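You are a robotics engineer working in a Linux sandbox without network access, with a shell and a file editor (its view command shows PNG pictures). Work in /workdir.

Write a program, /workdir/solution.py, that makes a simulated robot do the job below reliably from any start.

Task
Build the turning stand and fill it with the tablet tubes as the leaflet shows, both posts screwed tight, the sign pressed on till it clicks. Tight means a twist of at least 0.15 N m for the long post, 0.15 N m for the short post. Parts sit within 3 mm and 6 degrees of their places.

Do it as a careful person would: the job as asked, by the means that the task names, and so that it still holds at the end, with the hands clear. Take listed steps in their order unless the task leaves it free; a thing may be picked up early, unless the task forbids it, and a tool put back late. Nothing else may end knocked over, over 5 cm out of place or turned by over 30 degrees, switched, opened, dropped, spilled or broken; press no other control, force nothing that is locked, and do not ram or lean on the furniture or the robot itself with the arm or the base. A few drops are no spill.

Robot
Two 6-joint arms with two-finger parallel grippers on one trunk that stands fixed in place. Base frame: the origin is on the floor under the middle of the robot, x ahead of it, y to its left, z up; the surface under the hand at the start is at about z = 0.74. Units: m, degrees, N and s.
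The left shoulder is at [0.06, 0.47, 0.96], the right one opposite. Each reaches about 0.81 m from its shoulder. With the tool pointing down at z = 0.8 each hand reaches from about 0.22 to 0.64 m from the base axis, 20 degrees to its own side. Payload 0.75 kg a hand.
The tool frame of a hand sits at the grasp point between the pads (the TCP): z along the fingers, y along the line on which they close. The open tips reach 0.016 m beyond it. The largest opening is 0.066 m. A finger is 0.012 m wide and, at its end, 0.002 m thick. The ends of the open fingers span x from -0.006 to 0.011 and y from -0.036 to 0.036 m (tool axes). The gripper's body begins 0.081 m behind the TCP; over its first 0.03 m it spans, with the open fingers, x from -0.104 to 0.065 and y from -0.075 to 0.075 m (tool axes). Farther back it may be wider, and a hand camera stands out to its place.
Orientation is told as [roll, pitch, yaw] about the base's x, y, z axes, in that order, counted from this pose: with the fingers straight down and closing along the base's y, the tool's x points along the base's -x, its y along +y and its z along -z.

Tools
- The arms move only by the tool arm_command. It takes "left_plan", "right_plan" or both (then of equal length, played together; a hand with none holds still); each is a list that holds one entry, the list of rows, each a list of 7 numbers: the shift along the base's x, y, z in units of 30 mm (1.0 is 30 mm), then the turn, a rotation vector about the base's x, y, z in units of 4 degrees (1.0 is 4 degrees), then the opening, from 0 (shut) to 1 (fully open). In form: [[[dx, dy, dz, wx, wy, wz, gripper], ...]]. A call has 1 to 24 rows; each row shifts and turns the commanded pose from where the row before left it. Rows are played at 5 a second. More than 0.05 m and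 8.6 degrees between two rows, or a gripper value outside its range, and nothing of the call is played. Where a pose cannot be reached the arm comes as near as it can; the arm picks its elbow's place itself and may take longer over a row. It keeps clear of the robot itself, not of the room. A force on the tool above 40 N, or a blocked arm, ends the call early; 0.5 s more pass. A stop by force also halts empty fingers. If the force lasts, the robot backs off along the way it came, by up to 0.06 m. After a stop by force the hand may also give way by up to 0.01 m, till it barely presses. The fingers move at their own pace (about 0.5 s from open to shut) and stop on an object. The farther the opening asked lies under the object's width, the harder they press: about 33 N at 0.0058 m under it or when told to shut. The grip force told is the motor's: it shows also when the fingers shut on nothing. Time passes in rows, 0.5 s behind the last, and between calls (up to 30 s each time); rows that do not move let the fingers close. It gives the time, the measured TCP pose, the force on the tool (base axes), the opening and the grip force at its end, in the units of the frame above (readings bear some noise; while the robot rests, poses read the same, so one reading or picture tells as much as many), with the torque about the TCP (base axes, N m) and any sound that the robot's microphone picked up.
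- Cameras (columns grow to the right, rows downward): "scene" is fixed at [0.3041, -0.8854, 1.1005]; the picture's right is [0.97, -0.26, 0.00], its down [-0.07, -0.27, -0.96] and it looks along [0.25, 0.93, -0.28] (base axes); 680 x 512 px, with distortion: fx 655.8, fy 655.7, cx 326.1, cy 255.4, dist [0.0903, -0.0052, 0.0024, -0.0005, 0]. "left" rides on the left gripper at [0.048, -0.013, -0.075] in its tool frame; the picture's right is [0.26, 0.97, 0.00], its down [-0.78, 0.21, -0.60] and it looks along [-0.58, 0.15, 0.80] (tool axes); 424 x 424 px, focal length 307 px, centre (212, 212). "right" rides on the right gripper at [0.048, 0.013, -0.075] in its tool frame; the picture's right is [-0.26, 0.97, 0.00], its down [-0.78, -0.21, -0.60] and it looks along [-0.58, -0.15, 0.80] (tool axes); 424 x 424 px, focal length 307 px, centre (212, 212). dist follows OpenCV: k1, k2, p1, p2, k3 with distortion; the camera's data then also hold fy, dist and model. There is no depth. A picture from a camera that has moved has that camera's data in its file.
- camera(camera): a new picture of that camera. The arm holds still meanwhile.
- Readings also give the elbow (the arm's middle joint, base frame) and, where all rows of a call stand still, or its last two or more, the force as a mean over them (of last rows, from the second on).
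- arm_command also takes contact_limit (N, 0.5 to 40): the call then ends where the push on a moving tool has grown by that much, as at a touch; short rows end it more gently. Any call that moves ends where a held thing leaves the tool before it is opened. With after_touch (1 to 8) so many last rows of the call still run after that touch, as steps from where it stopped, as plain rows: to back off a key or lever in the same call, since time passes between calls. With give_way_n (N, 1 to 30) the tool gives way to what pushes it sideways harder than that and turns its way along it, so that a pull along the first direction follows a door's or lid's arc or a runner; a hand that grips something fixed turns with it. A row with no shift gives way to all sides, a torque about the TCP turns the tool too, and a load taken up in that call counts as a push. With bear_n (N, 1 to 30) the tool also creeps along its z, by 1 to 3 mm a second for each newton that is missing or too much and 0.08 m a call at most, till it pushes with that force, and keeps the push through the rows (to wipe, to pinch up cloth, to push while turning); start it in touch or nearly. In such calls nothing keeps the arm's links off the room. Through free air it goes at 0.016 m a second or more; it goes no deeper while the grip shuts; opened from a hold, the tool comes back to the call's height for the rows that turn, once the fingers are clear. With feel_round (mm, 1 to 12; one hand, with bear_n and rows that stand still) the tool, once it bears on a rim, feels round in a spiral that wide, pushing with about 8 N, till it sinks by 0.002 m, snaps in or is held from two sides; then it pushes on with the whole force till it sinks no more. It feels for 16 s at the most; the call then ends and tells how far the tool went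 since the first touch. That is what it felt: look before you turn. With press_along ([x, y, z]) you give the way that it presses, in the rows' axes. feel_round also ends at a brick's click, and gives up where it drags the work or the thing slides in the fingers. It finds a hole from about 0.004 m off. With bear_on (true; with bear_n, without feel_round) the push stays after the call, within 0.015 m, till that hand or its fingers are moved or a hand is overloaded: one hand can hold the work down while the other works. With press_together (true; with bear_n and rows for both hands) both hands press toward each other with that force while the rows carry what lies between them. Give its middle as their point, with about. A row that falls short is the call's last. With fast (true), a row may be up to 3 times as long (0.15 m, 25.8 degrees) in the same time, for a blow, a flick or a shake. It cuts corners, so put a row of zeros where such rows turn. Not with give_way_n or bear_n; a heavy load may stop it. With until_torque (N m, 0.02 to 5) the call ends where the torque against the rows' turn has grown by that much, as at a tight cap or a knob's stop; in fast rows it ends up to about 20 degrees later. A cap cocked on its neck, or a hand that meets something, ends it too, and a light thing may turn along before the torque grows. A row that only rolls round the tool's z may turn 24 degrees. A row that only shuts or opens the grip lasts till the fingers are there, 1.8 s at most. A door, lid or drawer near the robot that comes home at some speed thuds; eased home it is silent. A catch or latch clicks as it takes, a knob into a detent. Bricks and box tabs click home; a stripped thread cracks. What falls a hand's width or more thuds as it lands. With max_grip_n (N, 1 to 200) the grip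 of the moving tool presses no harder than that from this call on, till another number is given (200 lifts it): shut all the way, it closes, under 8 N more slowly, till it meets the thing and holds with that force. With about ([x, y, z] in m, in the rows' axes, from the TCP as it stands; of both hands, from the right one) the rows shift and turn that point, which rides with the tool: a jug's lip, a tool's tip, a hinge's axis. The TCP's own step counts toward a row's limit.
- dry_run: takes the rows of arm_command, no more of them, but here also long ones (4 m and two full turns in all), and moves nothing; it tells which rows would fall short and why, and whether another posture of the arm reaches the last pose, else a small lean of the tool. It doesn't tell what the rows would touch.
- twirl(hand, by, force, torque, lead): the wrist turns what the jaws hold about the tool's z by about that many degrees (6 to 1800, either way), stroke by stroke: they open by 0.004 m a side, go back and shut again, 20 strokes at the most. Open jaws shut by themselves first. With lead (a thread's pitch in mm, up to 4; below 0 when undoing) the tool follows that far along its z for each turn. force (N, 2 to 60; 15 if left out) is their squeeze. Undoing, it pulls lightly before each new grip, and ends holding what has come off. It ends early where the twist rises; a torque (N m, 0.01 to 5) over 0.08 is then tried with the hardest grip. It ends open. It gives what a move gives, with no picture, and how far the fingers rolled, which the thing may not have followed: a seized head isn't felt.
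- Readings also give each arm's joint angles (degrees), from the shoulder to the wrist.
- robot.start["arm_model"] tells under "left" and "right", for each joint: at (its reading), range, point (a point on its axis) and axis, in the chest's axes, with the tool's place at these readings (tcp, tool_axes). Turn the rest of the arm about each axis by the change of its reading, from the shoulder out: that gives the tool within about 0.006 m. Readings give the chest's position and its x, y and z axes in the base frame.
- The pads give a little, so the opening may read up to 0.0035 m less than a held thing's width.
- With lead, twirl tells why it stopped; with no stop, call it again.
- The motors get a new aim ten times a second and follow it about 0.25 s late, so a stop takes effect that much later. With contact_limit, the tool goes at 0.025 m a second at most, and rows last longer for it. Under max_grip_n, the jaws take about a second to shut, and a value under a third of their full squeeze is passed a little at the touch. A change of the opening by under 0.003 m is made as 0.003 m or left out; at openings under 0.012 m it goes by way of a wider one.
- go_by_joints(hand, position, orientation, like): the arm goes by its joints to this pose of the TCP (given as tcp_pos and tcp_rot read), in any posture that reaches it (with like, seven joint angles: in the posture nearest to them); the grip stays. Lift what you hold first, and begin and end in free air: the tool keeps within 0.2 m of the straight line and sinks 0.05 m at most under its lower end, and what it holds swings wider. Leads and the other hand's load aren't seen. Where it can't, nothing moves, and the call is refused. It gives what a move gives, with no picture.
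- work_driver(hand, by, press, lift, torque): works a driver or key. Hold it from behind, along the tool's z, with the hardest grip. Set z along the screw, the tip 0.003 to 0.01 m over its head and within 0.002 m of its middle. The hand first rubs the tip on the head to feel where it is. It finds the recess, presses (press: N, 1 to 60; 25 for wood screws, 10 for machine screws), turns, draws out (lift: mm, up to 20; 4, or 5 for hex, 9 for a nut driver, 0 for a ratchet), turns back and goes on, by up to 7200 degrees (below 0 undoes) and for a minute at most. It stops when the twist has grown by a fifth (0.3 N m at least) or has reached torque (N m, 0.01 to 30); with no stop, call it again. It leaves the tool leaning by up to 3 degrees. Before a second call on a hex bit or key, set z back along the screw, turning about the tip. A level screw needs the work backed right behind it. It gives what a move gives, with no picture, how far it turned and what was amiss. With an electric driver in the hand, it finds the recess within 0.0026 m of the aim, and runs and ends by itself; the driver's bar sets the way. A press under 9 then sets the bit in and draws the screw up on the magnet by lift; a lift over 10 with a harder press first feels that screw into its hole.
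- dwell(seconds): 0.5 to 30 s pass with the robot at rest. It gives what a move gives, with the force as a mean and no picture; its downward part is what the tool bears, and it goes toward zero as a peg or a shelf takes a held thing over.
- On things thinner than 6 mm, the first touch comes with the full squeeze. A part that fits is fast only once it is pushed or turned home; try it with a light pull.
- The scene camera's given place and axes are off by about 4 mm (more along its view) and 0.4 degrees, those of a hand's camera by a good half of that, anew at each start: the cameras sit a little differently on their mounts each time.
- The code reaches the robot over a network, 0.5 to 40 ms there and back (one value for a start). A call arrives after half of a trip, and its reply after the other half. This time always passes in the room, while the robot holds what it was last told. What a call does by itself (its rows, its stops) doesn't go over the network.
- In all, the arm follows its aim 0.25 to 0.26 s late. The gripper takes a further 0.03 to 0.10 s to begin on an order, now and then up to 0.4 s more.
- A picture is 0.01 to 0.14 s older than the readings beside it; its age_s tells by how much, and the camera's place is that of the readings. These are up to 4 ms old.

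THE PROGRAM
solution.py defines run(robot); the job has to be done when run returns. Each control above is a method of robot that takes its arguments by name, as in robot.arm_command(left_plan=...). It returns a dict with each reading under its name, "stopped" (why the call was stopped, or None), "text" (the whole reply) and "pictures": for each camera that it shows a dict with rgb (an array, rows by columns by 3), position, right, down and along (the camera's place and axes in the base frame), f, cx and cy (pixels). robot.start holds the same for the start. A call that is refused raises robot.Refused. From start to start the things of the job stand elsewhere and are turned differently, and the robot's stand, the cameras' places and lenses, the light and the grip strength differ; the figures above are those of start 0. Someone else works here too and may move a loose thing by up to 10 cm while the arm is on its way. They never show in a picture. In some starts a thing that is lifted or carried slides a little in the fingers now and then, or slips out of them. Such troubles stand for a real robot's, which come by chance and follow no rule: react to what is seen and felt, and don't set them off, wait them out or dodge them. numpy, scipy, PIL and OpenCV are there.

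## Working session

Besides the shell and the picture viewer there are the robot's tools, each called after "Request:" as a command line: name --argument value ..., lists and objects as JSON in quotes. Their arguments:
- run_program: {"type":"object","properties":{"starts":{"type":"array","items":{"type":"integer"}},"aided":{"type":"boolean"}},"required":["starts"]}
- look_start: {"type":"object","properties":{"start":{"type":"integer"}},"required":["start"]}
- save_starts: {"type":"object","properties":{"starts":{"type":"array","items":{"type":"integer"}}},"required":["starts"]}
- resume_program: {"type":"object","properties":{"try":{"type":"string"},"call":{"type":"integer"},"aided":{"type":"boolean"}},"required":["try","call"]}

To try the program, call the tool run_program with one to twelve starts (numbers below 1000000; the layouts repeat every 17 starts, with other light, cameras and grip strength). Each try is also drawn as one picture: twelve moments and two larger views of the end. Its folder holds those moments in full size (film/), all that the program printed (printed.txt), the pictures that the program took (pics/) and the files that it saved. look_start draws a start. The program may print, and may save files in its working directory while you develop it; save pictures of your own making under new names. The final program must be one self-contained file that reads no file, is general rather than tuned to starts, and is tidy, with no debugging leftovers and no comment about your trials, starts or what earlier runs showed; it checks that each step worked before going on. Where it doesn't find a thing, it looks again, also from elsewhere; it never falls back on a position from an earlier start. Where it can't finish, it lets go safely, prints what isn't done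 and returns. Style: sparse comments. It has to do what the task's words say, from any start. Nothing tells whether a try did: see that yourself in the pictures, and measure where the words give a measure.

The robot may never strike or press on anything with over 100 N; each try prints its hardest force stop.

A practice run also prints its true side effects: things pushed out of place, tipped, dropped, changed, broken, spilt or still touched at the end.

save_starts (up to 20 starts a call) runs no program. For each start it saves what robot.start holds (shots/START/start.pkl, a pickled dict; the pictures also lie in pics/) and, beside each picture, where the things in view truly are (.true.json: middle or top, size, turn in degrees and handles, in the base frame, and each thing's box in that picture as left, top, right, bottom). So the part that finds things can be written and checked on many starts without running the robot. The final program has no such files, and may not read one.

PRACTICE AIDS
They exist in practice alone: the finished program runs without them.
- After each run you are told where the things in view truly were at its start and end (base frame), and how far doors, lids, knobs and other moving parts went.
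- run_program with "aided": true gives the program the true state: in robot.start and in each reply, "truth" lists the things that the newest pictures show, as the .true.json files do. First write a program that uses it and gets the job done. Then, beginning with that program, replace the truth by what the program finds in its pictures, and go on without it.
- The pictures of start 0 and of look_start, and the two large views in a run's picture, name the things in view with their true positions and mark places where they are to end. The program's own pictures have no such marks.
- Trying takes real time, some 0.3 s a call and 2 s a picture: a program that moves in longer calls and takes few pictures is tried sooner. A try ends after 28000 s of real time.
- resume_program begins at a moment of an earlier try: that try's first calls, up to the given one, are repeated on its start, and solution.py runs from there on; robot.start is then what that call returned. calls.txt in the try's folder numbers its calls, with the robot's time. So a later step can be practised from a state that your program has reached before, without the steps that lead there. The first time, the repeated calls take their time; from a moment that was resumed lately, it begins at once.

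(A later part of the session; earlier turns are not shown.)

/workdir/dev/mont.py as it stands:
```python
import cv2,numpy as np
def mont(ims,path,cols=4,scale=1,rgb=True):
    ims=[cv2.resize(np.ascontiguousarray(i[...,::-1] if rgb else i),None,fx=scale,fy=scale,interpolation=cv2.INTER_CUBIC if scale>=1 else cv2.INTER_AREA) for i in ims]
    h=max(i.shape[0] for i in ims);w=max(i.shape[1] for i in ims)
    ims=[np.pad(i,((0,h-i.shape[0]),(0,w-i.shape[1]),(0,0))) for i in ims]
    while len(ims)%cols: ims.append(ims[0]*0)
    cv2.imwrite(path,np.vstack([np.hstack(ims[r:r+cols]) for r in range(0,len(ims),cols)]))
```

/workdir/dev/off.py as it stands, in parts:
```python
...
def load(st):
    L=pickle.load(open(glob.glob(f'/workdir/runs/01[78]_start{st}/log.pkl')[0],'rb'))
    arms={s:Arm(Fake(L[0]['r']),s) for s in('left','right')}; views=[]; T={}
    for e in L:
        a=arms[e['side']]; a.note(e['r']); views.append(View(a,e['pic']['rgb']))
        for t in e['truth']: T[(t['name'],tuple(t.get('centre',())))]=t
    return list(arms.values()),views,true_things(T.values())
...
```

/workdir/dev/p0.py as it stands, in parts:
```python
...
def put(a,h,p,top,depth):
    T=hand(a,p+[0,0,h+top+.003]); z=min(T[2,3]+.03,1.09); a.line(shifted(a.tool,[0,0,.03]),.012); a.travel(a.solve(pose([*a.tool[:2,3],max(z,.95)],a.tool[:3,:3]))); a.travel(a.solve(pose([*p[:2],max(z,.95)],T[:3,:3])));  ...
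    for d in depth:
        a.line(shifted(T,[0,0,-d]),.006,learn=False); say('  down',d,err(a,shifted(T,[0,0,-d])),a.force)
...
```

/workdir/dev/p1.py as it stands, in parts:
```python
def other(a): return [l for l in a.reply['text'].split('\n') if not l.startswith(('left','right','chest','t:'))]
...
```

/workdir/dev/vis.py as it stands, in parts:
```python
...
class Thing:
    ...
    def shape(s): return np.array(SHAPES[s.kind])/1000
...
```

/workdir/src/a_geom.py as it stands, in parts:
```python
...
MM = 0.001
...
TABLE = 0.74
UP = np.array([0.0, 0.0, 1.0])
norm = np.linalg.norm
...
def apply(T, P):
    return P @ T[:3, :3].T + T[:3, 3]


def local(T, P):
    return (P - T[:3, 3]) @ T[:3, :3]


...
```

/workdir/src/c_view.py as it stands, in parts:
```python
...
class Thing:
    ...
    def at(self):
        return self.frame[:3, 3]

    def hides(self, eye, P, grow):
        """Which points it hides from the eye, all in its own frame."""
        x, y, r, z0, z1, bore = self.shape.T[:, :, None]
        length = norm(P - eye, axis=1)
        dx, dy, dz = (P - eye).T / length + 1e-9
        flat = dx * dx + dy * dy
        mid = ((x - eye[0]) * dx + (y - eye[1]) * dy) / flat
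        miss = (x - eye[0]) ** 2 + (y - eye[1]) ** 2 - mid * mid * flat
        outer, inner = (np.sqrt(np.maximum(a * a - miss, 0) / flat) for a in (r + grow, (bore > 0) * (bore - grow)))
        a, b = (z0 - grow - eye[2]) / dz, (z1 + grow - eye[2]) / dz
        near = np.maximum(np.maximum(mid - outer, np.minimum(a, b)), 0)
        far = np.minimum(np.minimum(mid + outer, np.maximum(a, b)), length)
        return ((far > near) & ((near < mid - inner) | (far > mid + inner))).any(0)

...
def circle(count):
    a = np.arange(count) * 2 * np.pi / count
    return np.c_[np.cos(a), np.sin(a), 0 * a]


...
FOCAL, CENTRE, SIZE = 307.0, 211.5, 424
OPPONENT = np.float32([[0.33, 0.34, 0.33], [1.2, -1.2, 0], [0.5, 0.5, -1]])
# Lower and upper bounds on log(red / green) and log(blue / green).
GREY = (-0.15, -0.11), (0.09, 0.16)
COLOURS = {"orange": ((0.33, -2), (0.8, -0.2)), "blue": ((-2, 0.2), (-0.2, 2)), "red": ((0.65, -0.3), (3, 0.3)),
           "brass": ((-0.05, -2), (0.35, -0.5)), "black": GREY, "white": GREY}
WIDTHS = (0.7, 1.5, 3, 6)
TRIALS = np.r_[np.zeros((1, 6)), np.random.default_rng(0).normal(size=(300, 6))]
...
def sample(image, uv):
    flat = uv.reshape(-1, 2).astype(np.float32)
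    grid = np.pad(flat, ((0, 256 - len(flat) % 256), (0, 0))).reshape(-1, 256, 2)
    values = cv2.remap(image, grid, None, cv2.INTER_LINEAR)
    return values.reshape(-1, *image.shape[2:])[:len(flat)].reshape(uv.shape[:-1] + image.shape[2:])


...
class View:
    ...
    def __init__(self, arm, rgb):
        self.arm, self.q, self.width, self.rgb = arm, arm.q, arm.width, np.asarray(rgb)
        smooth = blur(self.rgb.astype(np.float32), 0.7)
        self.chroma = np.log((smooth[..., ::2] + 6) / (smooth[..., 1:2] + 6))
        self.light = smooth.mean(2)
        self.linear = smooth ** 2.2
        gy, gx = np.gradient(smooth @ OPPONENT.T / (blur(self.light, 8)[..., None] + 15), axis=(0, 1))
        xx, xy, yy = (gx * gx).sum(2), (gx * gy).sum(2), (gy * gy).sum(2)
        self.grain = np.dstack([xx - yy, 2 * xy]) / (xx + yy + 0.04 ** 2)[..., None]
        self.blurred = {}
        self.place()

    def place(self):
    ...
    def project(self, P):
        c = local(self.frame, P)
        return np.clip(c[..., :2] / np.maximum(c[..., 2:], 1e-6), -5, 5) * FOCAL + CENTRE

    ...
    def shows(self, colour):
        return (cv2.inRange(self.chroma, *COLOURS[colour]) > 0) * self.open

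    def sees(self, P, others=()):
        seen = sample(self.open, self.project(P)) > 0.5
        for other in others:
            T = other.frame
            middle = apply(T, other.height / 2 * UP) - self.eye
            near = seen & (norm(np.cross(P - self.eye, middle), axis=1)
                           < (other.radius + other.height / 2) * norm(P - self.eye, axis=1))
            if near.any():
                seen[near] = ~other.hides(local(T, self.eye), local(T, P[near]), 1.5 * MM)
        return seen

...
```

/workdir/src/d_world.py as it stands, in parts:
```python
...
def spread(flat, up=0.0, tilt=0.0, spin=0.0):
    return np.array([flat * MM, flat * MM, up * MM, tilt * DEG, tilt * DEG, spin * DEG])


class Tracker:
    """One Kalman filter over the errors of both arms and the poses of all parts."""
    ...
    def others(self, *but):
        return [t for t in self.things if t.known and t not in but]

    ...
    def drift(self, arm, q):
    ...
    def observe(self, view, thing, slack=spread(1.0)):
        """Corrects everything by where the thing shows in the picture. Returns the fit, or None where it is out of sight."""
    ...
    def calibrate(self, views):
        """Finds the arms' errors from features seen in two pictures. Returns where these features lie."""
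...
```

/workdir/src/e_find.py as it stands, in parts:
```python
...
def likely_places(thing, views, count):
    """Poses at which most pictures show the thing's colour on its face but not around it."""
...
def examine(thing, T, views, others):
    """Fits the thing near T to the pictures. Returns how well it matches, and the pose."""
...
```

```bash
cd /workdir && cat dev/p1.py | cut -c1-330; cut -c1-200 runs/016_start9/log.txt | tail -60
```

```text
def other(a): return [l for l in a.reply['text'].split('\n') if not l.startswith(('left','right','chest','t:'))]
def run(robot):
    r=robot.dwell(seconds=.5); robot.start.update(r)
    a,b=setup(robot)
    def show():
        t=[t for t in robot.camera(camera='scene')['truth'] if 'short' in t['name']][0]
        say('t %.1f q6 %.1f'%(a.reply['t'],a.q[5]/DEG),a.tool[:3,3]/MM,a.force,a.reply['left_torque'],a.width,t['foot_top_z'],t['yaw'],t['tilt'],other(a))
    def roll(d,n,**k):
        ok=a.play([a.aim+np.eye(6)[5]*d*DEG*(i+1) for i in range(n)],**k); show(); return ok
    def back():
        a.grip(.036)
        if not a.aim_known: a.renew_aim()
        n=int((a.aim[5]/DEG+160)/23)+1; roll(-(a.aim[5]/DEG+160)/n,n)
        T=hand(a,[.3985,.1405,1.005]); T=T@pose(R=rz(-156*DEG)); settle(a,T,.6); snap(a); a.grip(0); show()
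    a.note(robot.arm_command(left_plan=[[[0,0,0,0,0,0,0]]*3],bear_n=6,feel_round=4)); rep(a,'feel'); find(robot,'short|foot'); snap(a,'held'); a.lose_aim()
    for s in range(6):
        back()
        if not (roll(7,23,until_torque=.15) and roll(7,23,until_torque=.15)): break
    back()
    for i in range(6): roll(1,1)
    a.grip(.04); a.line(shifted(a.tool,[0,0,.06]),.012); a.opening=.066; f=find(robot,'foot|short'); snap(a)
    a.travel(a.solve(hand(a,[.36,.3,1.07])))
    pick(a,np.array([.586,.506,.74]),.040)
    a.line(shifted(a.tool,[0,0,.1]),.012); a.travel(a.solve(hand(a,[.4,.35,1.08])))
    put(a,.040,f,.283,[]); find(robot,'foot|sign')
    a.note(robot.arm_command(left_plan=[[[0,0,0,0,0,0,0]]*6],bear_n=6)); rep(a,'bear'); find(robot,'sign','left')
    a.note(robot.arm_command(left_plan=[[[0,0,0,0,0,0,0]]*3],bear_n=6,feel_round=4)); rep(a,'feel'); find(robot,'sign|foot','left')
    a.lose_aim()
    for i in range(14):
        a.note(robot.arm_command(left_plan=[[[0,0,-.05,0,0,0,0]]])); rep(a,'push'); find(robot,'sign','left')
t 337.2 q6 -159.7 [  400.54   140.12  1010.11] [ 0.20  0.00 -3.20] [0.0, 0.05, -0.09] 0.0361 [0.936, 1.025] 84.0 0 []
  settle 1 [ 0.06 -0.35  0.69 -0.08 -0.17  0.24]
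t 339.3 q6 -160.2 [  401.37   142.22  1005.09] [ 2.00  0.60  2.60] [0.07, 0.26, 0.08] 0.0235 [0.936, 1.025] 85.0 0 []
t 344.7 q6 0.5 [  403.17   140.30  1004.60] [ 9.70 -7.10  7.40] [0.12, 0.22, 0.1] 0.0235 [0.935, 1.024] -76.0 0 []
t 349.8 q6 161.2 [  401.79   141.11  1004.01] [ 4.90 -2.70  7.50] [-0.08, 0.27, 0.14] 0.0235 [0.935, 1.024] 124.0 0 []
t 354.3 q6 -159.8 [  398.35   139.16  1001.54] [ 0.70  0.10  2.00] [-0.12, -0.05, -0.08] 0.0356 [0.935, 1.024] 139.0 0 []
  settle 1 [-0.32  0.16 -0.43  0.23  0.11  0.06]
t 356.5 q6 -159.9 [  400.96   143.33  1005.11] [ 0.50 -0.60 -3.20] [-0.08, 0.0, 0.0] 0.0235 [0.935, 1.024] 139.0 0 []
t 362.4 q6 0.6 [  401.13   141.94  1004.81] [ 5.20 -5.20  0.30] [0.05, -0.23, 0.11] 0.0235 [0.935, 1.024] -22.0 1 []
t 366.0 q6 64.5 [  400.74   144.84  1004.06] [ 4.00 -2.50  3.10] [0.17, 0.14, -0.43] 0.0235 [0.934, 1.023] -82.0 0 ['stopped in row 10 (left hand): the torque grew by the amount asked; the commanded p
t 370.4 q6 -159.0 [  400.07   144.66  1004.18] [ 6.10 -4.90  1.70] [0.08, 0.04, -0.1] 0.0356 [0.934, 1.023] -82.0 0 []
  settle 5 [ 0.15  0.36  0.52  0.06  0.04 -0.05]
t 376.3 q6 -159.9 [  401.09   143.02  1005.35] [-0.50  2.60  1.30] [-0.09, 0.15, -0.03] 0.023 [0.934, 1.023] -82.0 0 []
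t 377.0 q6 -159.7 [  402.15   142.71  1005.28] [ 7.50 -5.20  4.50] [0.18, 0.25, 0.16] 0.023 [0.934, 1.023] -82.0 0 []
t 377.8 q6 -158.9 [  402.14   142.71  1005.28] [ 4.10 -4.20  2.10] [-0.13, 0.04, 0.4] 0.023 [0.934, 1.023] -83.0 0 []
t 378.6 q6 -157.9 [  402.14   142.91  1005.20] [ 3.50 -3.10  1.60] [-0.11, -0.07, 0.5] 0.023 [0.934, 1.023] -83.0 0 []
t 379.3 q6 -156.8 [  402.03   143.01  1005.19] [ 3.80 -2.70  1.30] [-0.12, -0.08, 0.53] 0.023 [0.934, 1.023] -83.0 0 []
t 380.1 q6 -156.1 [  402.03   143.11  1005.18] [ 4.10 -3.50  2.90] [-0.11, -0.05, 0.56] 0.023 [0.934, 1.023] -83.0 0 []
t 380.9 q6 -154.8 [  401.83   143.31  1005.20] [ 3.10 -2.50  1.20] [-0.1, -0.08, 0.53] 0.0232 [0.934, 1.023] -83.0 0 []
   truth stand foot [0.402, 0.144, 0.778] [0.74, 0.817] yaw 160.0 tilt 0
   truth short post [0.402, 0.144, 0.978] [0.934, 1.023] yaw -83.0 tilt 0
  settle 0 [-0.71  0.21  1.06  0.07  0.07 -0.14]
grip 0.0524 27.8 [-0.71  0.49  0.36  0.07  0.07 -0.05]
  settle 1 [ 0.22 -0.28  0.52 -0.25 -0.25  0.41]
over 419.3 [  402.22   143.72  1066.52] [-2.10  1.80  1.90] [0.03, 0.09, 0.01] 0.0524 None {}
   truth stand foot [0.402, 0.144, 0.778] [0.74, 0.817] yaw 160.0 tilt 0
   truth round offer sign [0.4, 0.144, 1.043] [1.021, 1.066] yaw 26.0 tilt 1
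bear 421.1 [  403.74   143.81  1055.08] [ 5.20 -3.70 14.00] [0.38, 0.2, 0.03] 0.0524 None {}
   truth round offer sign [0.402, 0.144, 1.032] [1.01, 1.054] yaw 26.0 tilt 0
feel 437.9 [  402.99   145.09  1054.34] [-6.50  5.10 11.40] [0.25, 0.03, 0.1] 0.0524 None {'the left tool went since the first touch': [-0.0006, 0.0009, -0.0003]}
   truth stand foot [0.401, 0.144, 0.778] [0.74, 0.817] yaw 160.0 tilt 0
   truth round offer sign [0.401, 0.145, 1.032] [1.009, 1.054] yaw 25.0 tilt 1
push 438.6 [  403.18   144.89  1054.29] [-3.90  1.10 15.70] [0.43, 0.24, 0.12] 0.0524 None {}
   truth round offer sign [0.402, 0.144, 1.032] [1.009, 1.054] yaw 25.0 tilt 1
push 439.4 [  403.47   144.69  1054.17] [-5.00  3.00 16.70] [0.45, 0.25, 0.08] 0.0524 None {}
   truth round offer sign [0.402, 0.144, 1.032] [1.009, 1.054] yaw 25.0 tilt 1
push 440.2 [  403.86   144.58  1054.25] [ 0.40 -2.80 21.50] [0.48, 0.28, 0.13] 0.0524 None {}
   truth round offer sign [0.402, 0.144, 1.032] [1.009, 1.054] yaw 25.0 tilt 1
push 440.9 [  403.76   144.69  1054.22] [ 2.70 -3.20 21.90] [0.49, 0.28, 0.1] 0.0524 None {}
   truth round offer sign [0.402, 0.144, 1.032] [1.009, 1.054] yaw 25.0 tilt 1
push 441.7 [  403.85   144.60  1053.32] [ 1.20 -3.40 22.90] [0.65, 0.18, 0.16] 0.0524 None {'heard': 'snap'}
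   truth round offer sign [0.402, 0.144, 1.031] [1.009, 1.053] yaw 25.0 tilt 0
push 442.5 [  404.05   144.30  1053.19] [ 0.90 -3.40 25.60] [0.6, 0.19, 0.16] 0.0524 None {}
   truth round offer sign [0.402, 0.144, 1.031] [1.009, 1.053] yaw 25.0 tilt 0
push 443.2 [  403.94   144.20  1053.13] [ 1.80 -3.80 25.70] [0.57, 0.21, 0.12] 0.0524 None {}
   truth round offer sign [0.402, 0.144, 1.031] [1.009, 1.053] yaw 25.0 tilt 0
push 444.0 [  404.03   144.21  1053.10] [ 1.20 -2.70 27.60] [0.6, 0.25, 0.12] 0.0524 None {}
   truth round offer sign [0.402, 0.144, 1.031] [1.009, 1.053] yaw 25.0 tilt 0
push 444.8 [  404.02   144.21  1053.05] [ 1.00 -3.60 28.30] [0.61, 0.28, 0.17] 0.0524 None {}
   truth round offer sign [0.402, 0.144, 1.031] [1.009, 1.053] yaw 24.0 tilt 0
push 445.5 [  403.92   144.22  1053.02] [ 1.60 -3.00 30.00] [0.59, 0.28, 0.16] 0.0524 None {}
   truth round offer sign [0.402, 0.144, 1.031] [1.009, 1.053] yaw 24.0 tilt 0
push 446.3 [  403.90   144.32  1053.05] [ 2.20 -4.80 30.90] [0.55, 0.25, 0.22] 0.0524 None {}
   truth round offer sign [0.402, 0.144, 1.031] [1.009, 1.053] yaw 24.0 tilt 0
push 447.0 [  404.00   144.22  1052.93] [ 2.30 -4.00 33.90] [0.64, 0.22, 0.14] 0.0524 None {}
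   truth round offer sign [0.402, 0.144, 1.031] [1.009, 1.053] yaw 24.0 tilt 0
push 447.8 [  403.99   144.23  1052.90] [ 3.50 -4.40 33.80] [0.61, 0.24, 0.2] 0.0524 None {}
   truth round offer sign [0.402, 0.144, 1.031] [1.009, 1.053] yaw 24.0 tilt 0
push 448.6 [  404.09   144.12  1052.88] [ 0.50 -3.00 35.30] [0.66, 0.25, 0.17] 0.0524 None {}
   truth round offer sign [0.402, 0.144, 1.031] [1.009, 1.053] yaw 24.0 tilt 0
```

```bash
cd /workdir && cat >> src/e_find.py <<'E'


def find(world, things, views):
    """Looks for the things on the table and enters those that it finds."""
    for name in dict.fromkeys(t.name for t in things):
        alike = [t for t in things if t.name == name]
        tried = [examine(alike[0], T, views, world.others()) for T in likely_places(alike[0], views, 8)
                 if is_vacant(world, alike[0], T)]
        for match, T in sorted(tried, key=lambda found: -found[0]):
            if alike and match > 0.45 and is_vacant(world, alike[0], T):
                world.put(alike.pop(), None, T, spread(3, 0, 0, 3))


def is_vacant(world, thing, T):
    middle = apply(T, thing.shape[0, 4] / 2 * UP)[None]
    return all(other.distance(middle)[0] > thing.radius / 2 for other in world.others(thing))


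class Clutter:
    """Whatever else stands on the table: the space through which no picture shows the table's wood."""
    STEP = 8 * MM
    CORNER = np.array([0.27, -0.76, TABLE + 12 * MM])
    SHAPE = (76, 190, 34)

    def __init__(self, views, things):
        P = self.CORNER + self.STEP * np.indices(self.SHAPE).reshape(3, -1).T
        wood = foreign = 0
        for view in views:
            table = view.shows("wood")
            rest = view.open - np.maximum.reduce([table, view.shows("orange"), view.shows("blue")])
            both = sample(np.dstack([table, rest]), view.project(P))
            wood, foreign = wood + both[:, 0], foreign + both[:, 1]
        solid = ((foreign > 1.5) & (wood < 0.25 * foreign)).reshape(self.SHAPE)
        flat = P.reshape(*self.SHAPE, 3)[:, :, 0, :2]
        for thing in things:
            solid[norm(flat - thing.at[:2], axis=2) < thing.radius + 12 * MM] = False
        solid = ndimage.binary_opening(np.logical_and.accumulate(ndimage.maximum_filter1d(solid, 2, 2), 2), np.ones((2, 2, 1)))
        self.gaps = self.STEP * (ndimage.distance_transform_edt(np.pad(~solid, ((0, 1), (0, 0), (0, 0)))) - 0.5)

    def distance(self, P):
        index = (P - self.CORNER) / self.STEP
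        inside = np.clip(index, 0, np.subtract(self.SHAPE, 1))
        return ndimage.map_coordinates(self.gaps, inside.T, order=1) + self.STEP * norm(index - inside, axis=1)
E
python3 - <<'E'
s=open('/workdir/src/c_view.py').read()
s=s.replace('''"black": GREY''','''"wood": ((0.04, -0.42), (0.3, -0.13)), "black": GREY''')
s=s.replace('''    def hides(self''','''    def distance(self, P):
        x, y, r, z0, z1, _ = self.shape.T[:, :, None]
        px, py, pz = local(self.frame, P).T
        side, end = np.hypot(px - x, py - y) - r, np.maximum(z0 - pz, pz - z1)
        return (np.hypot(np.maximum(side, 0), np.maximum(end, 0)) + np.minimum(np.maximum(side, end), 0)).min(0)

    def hides(self''')
open('/workdir/src/c_view.py','w').write(s)
E
cd dev; cat >> off.py <<'E'
KINDS=[('foot','black',1),('turntable','orange',1),('turntable','blue',1),('tube','orange',5),('tube','blue',5),('sign','red',1),('long post','white',1),('short post','white',1),('bearing','brass',1)]
def top_view(w,C,k=3):
    H=(C.gaps[:-1]<0).sum(2)*8
    im=cv2.resize(cv2.applyColorMap(np.clip(H*1.3,0,255).astype(np.uint8),cv2.COLORMAP_JET)*(H>0)[...,None].astype(np.uint8),None,fx=k,fy=k,interpolation=0)
    im=np.ascontiguousarray(np.pad(im,((6*k,2),(0,2),(0,0)),constant_values=60))
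    for t in w.others():
        u=((t.at-C.CORNER)/C.STEP+[6.5,.5,0])*k; cv2.circle(im,(int(u[1]),int(u[0])),int(t.radius/C.STEP*k),dict(black=(128,)*3,orange=(0,128,255),blue=(255,128,0),red=(0,0,255),white=(255,)*3,brass=(0,255,255))[t.colour],1)
    return im[::-1,::-1]
E
cat > u8.py <<'E'
from off import *
ims=[]
for st in map(int,sys.argv[1:]):
    arms,views,T=load(st); th=[Thing(k,c) for k,c,n in KINDS for _ in range(n)]; w=Tracker(arms,th); P=w.calibrate(views); t0=time.time()
    find(w,th,views)
    for v in views:
        w.drift(v.arm,v.q); v.place()
        for t in w.others(): w.observe(v,t)
    for v in views: v.place()
    t1=time.time(); C=Clutter(views,w.others())
    print(st,len(w.others()),'%.1f %.1f'%(t1-t0,time.time()-t1),end='; ')
    ims.append(top_view(w,C))
    pickle.dump(([a.errors for a in arms],[t.offset for t in th],w.cov,C.gaps.astype(np.float32)),open(f'/tmp/w{st}.pkl','wb'))
mont(ims,'/workdir/v/a.png',3,rgb=False)
E
python3 u8.py $(seq 17 33)
```

```text
17 17 7.5 0.9; 18 17 4.8 1.0; 19 17 5.2 0.8; 20 17 6.1 0.7; 21 17 5.7 1.0; 22 17 6.2 1.1; 23 16 7.7 1.0; 24 17 5.6 0.7; 25 17 5.9 0.9; 26 17 7.9 1.0; 27 17 5.4 0.8; 28 17 5.3 0.8; 29 17 5.1 0.7; 30 17 5.1 0.9; 31 17 6.1 0.9; 32 17 5.3 0.9; 33 17 5.8 1.0; 
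```

View /workdir/v/a.png

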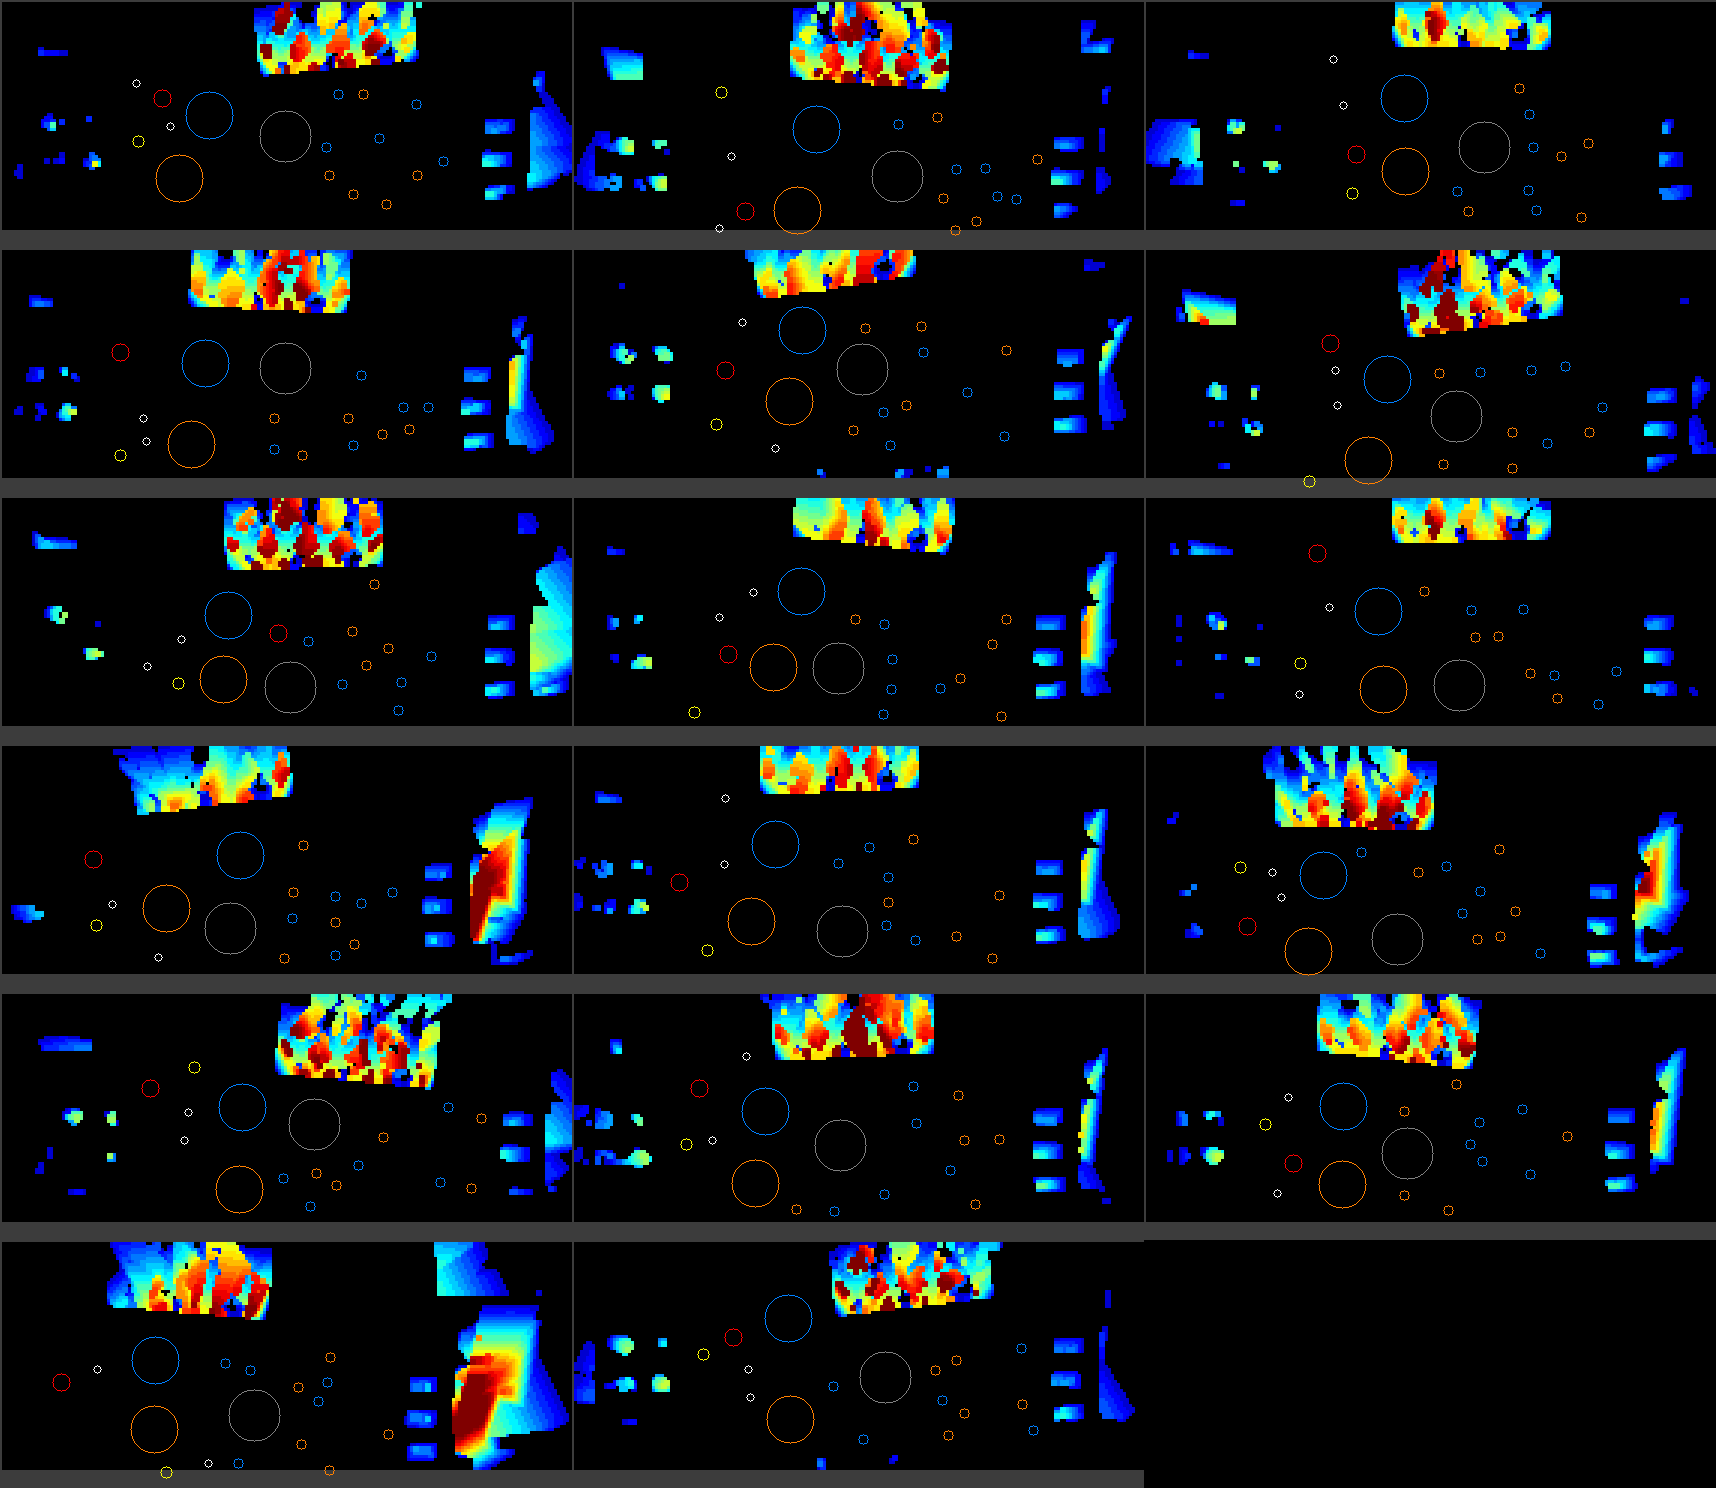

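```bash
cd /workdir && python3 - <<'E'
s=open('/workdir/src/e_find.py').read()
s=s.replace('''            table = view.shows("wood")
            rest = view.open - np.maximum.reduce([table, view.shows("orange"), view.shows("blue")])
''','''            table = cv2.medianBlur(view.shows("wood").astype(np.uint8), 9) * view.open
            rest = (view.open - table) * (1 - view.cover(things))
''').replace('''        flat = P.reshape(*self.SHAPE, 3)[:, :, 0, :2]
        for thing in things:
            solid[norm(flat - thing.at[:2], axis=2) < thing.radius + 12 * MM] = False
''','')
open('/workdir/src/e_find.py','w').write(s)
s=open('/workdir/src/c_view.py').read()
s=s.replace('''    def sees(self''','''    def cover(self, things):
        mask = np.zeros((SIZE, SIZE), np.uint8)
        for thing in things:
            for x, y, r, z0, z1, _ in thing.shape:
                rims = apply(thing.frame, np.vstack([(r + 3 * MM) * circle(16) + [x, y, z] for z in (z0, z1)]))
                if local(self.frame, rims)[:, 2].min() > 0:
                    cv2.fillConvexPoly(mask, cv2.convexHull(self.project(rims).astype(np.int32)), 1)
        return cv2.dilate(mask, np.ones((7, 7)))

    def sees(self''')
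open('/workdir/src/c_view.py','w').write(s)
E
cd dev; python3 u8.py 17 19 21 23 25 26 28 29 33; cat > u9.py <<'E'
from off import *
arms,views,T=load(23); th=[Thing(k,c) for k,c,n in KINDS for _ in range(n)]; w=Tracker(arms,th); P=w.calibrate(views); find(w,th,views)
for k,c,p,y in T:
    if min(norm(t.at-p) for t in w.others())>.02:
        print(k,c,p); t=Thing(k,c)
        for X in likely_places(t,views,12): print(X[:3,3],examine(t,X,views,[])[0])
        print([(int(v.sees(np.array([p+.085*UP]))[0])) for v in views])
E
python3 u9.py
```

```text
17 17 6.4 1.0; 19 17 7.3 1.2; 21 17 6.7 1.1; 23 16 6.7 0.8; 25 17 5.3 0.8; 26 17 5.7 1.1; 28 17 5.3 1.1; 29 17 5.2 1.2; 33 17 7.8 1.0; tube orange [ 0.60 -0.10  0.74]
[ 0.64 -0.24  0.74] 0.7603067067014156
[ 0.43 -0.22  0.74] 0.8211517860858317
[ 0.45  0.55  0.74] 0.1539721462181007
[ 0.56  0.51  0.74] 0.22795872298899567
[ 0.24 -0.64  0.74] 0.19609205553501804
[ 0.47 -0.28  0.74] 0.7989024522238856
[ 0.52 -0.18  0.74] 0.8272092088905428
[ 0.26  0.37  0.74] 0.16036580961602187
[ 0.26  0.58  0.74] 0.18408789136254128
[ 0.25  0.05  0.74] 0.18820547140756613
[ 0.22 -0.16  0.74] 0.2235791876177327
[ 0.20  0.01  0.74] 0.10691956107532939
[0, 0, 1, 1, 1, 0, 0, 0, 0, 0, 1, 0, 1, 1, 1, 0, 0, 0, 0, 1]
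```

View /workdir/v/a.png

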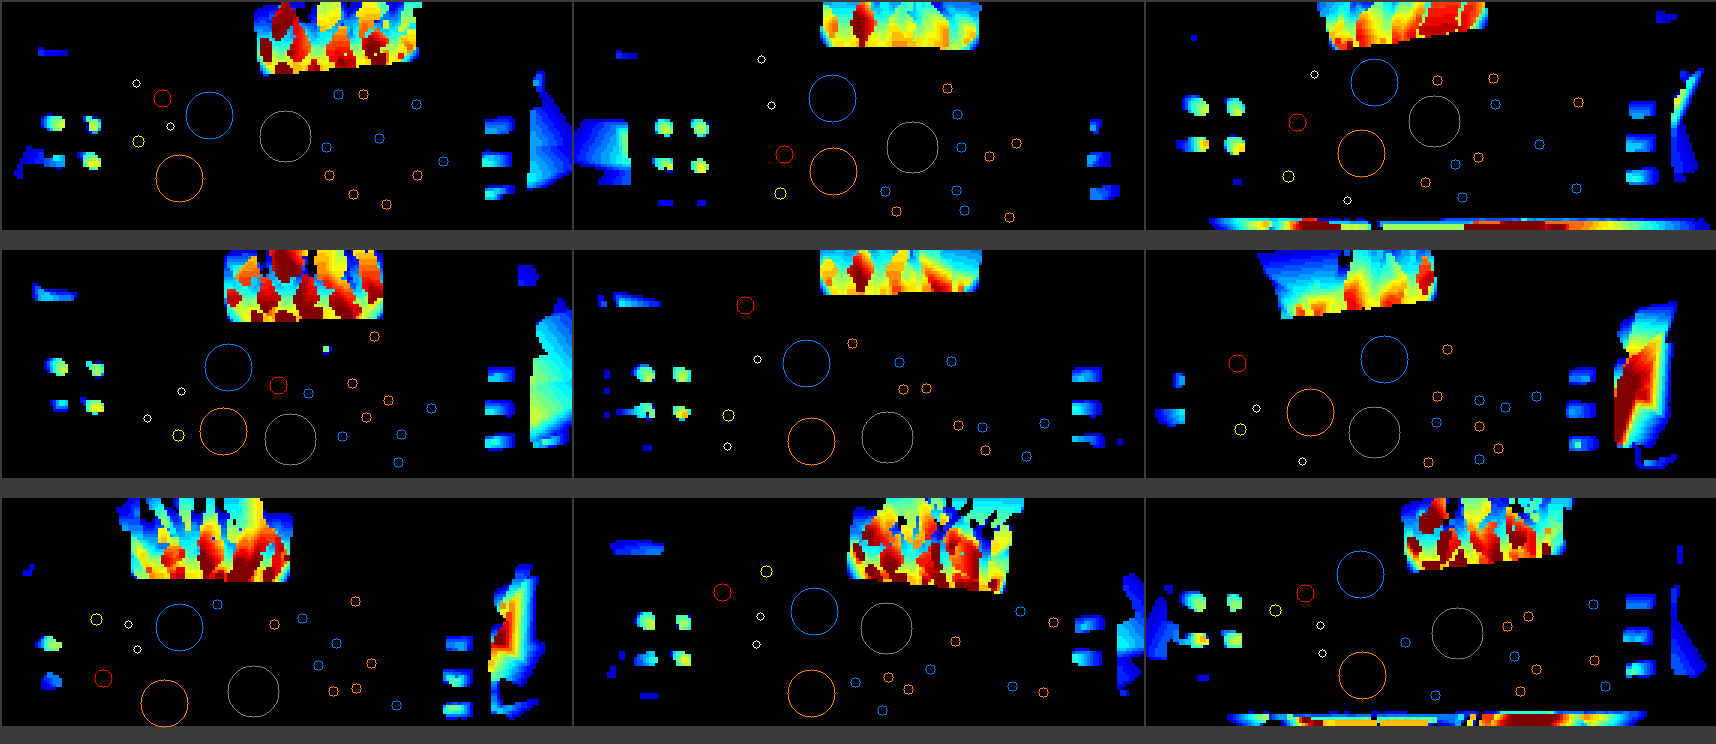

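```bash
cd /workdir && python3 - <<'E'
s=open('/workdir/src/c_view.py').read()
a=s.index('# Lower and upper'); b=s.index('WIDTHS = ')
s=s[:a]+'''# Lower and upper bounds on log(red / green) and log(red / blue).
GREY = (-0.15, -0.25), (0.09, 0.17)
COLOURS = {"orange": ((0.18, 0.66), (0.8, 4)), "blue": ((-4, -4), (-0.2, -0.5)), "red": ((0.65, 0.5), (4, 4)),
           "brass": ((-0.05, 0.62), (0.35, 4)), "wood": ((0.04, 0.2), (0.3, 0.66)), "black": GREY, "white": GREY}
'''+s[b:]
s=s.replace('np.log((smooth[..., ::2] + 6) / (smooth[..., 1:2] + 6))','np.log((smooth[..., :1] + 6) / (smooth[..., 1:] + 6))')
open('/workdir/src/c_view.py','w').write(s)
s=open('/workdir/src/e_find.py').read()
s=s.replace('''        solid = ((foreign > 1.5) & (wood < 0.25 * foreign)).reshape''','''        self.front = min(thing.at[0] - thing.radius for thing in things)
        solid = ((foreign > 1.5) & (wood < 0.25 * foreign) & (P[:, 0] > self.front + 0.03)).reshape''')
open('/workdir/src/e_find.py','w').write(s)
E
cd dev; python3 u8.py $(seq 17 33)
```

```text
17 17 6.0 1.2; 18 17 4.9 0.8; 19 17 5.6 1.2; 20 17 7.8 1.1; 21 17 5.8 0.9; 22 17 4.9 0.9; 23 17 6.4 1.1; 24 17 6.3 1.2; 25 17 6.7 1.0; 26 17 6.7 1.0; 27 17 6.8 1.2; 28 17 4.7 0.8; 29 17 6.2 1.1; 30 17 6.6 0.9; 31 17 6.1 0.8; 32 17 4.6 0.8; 33 17 5.3 1.1; 
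```

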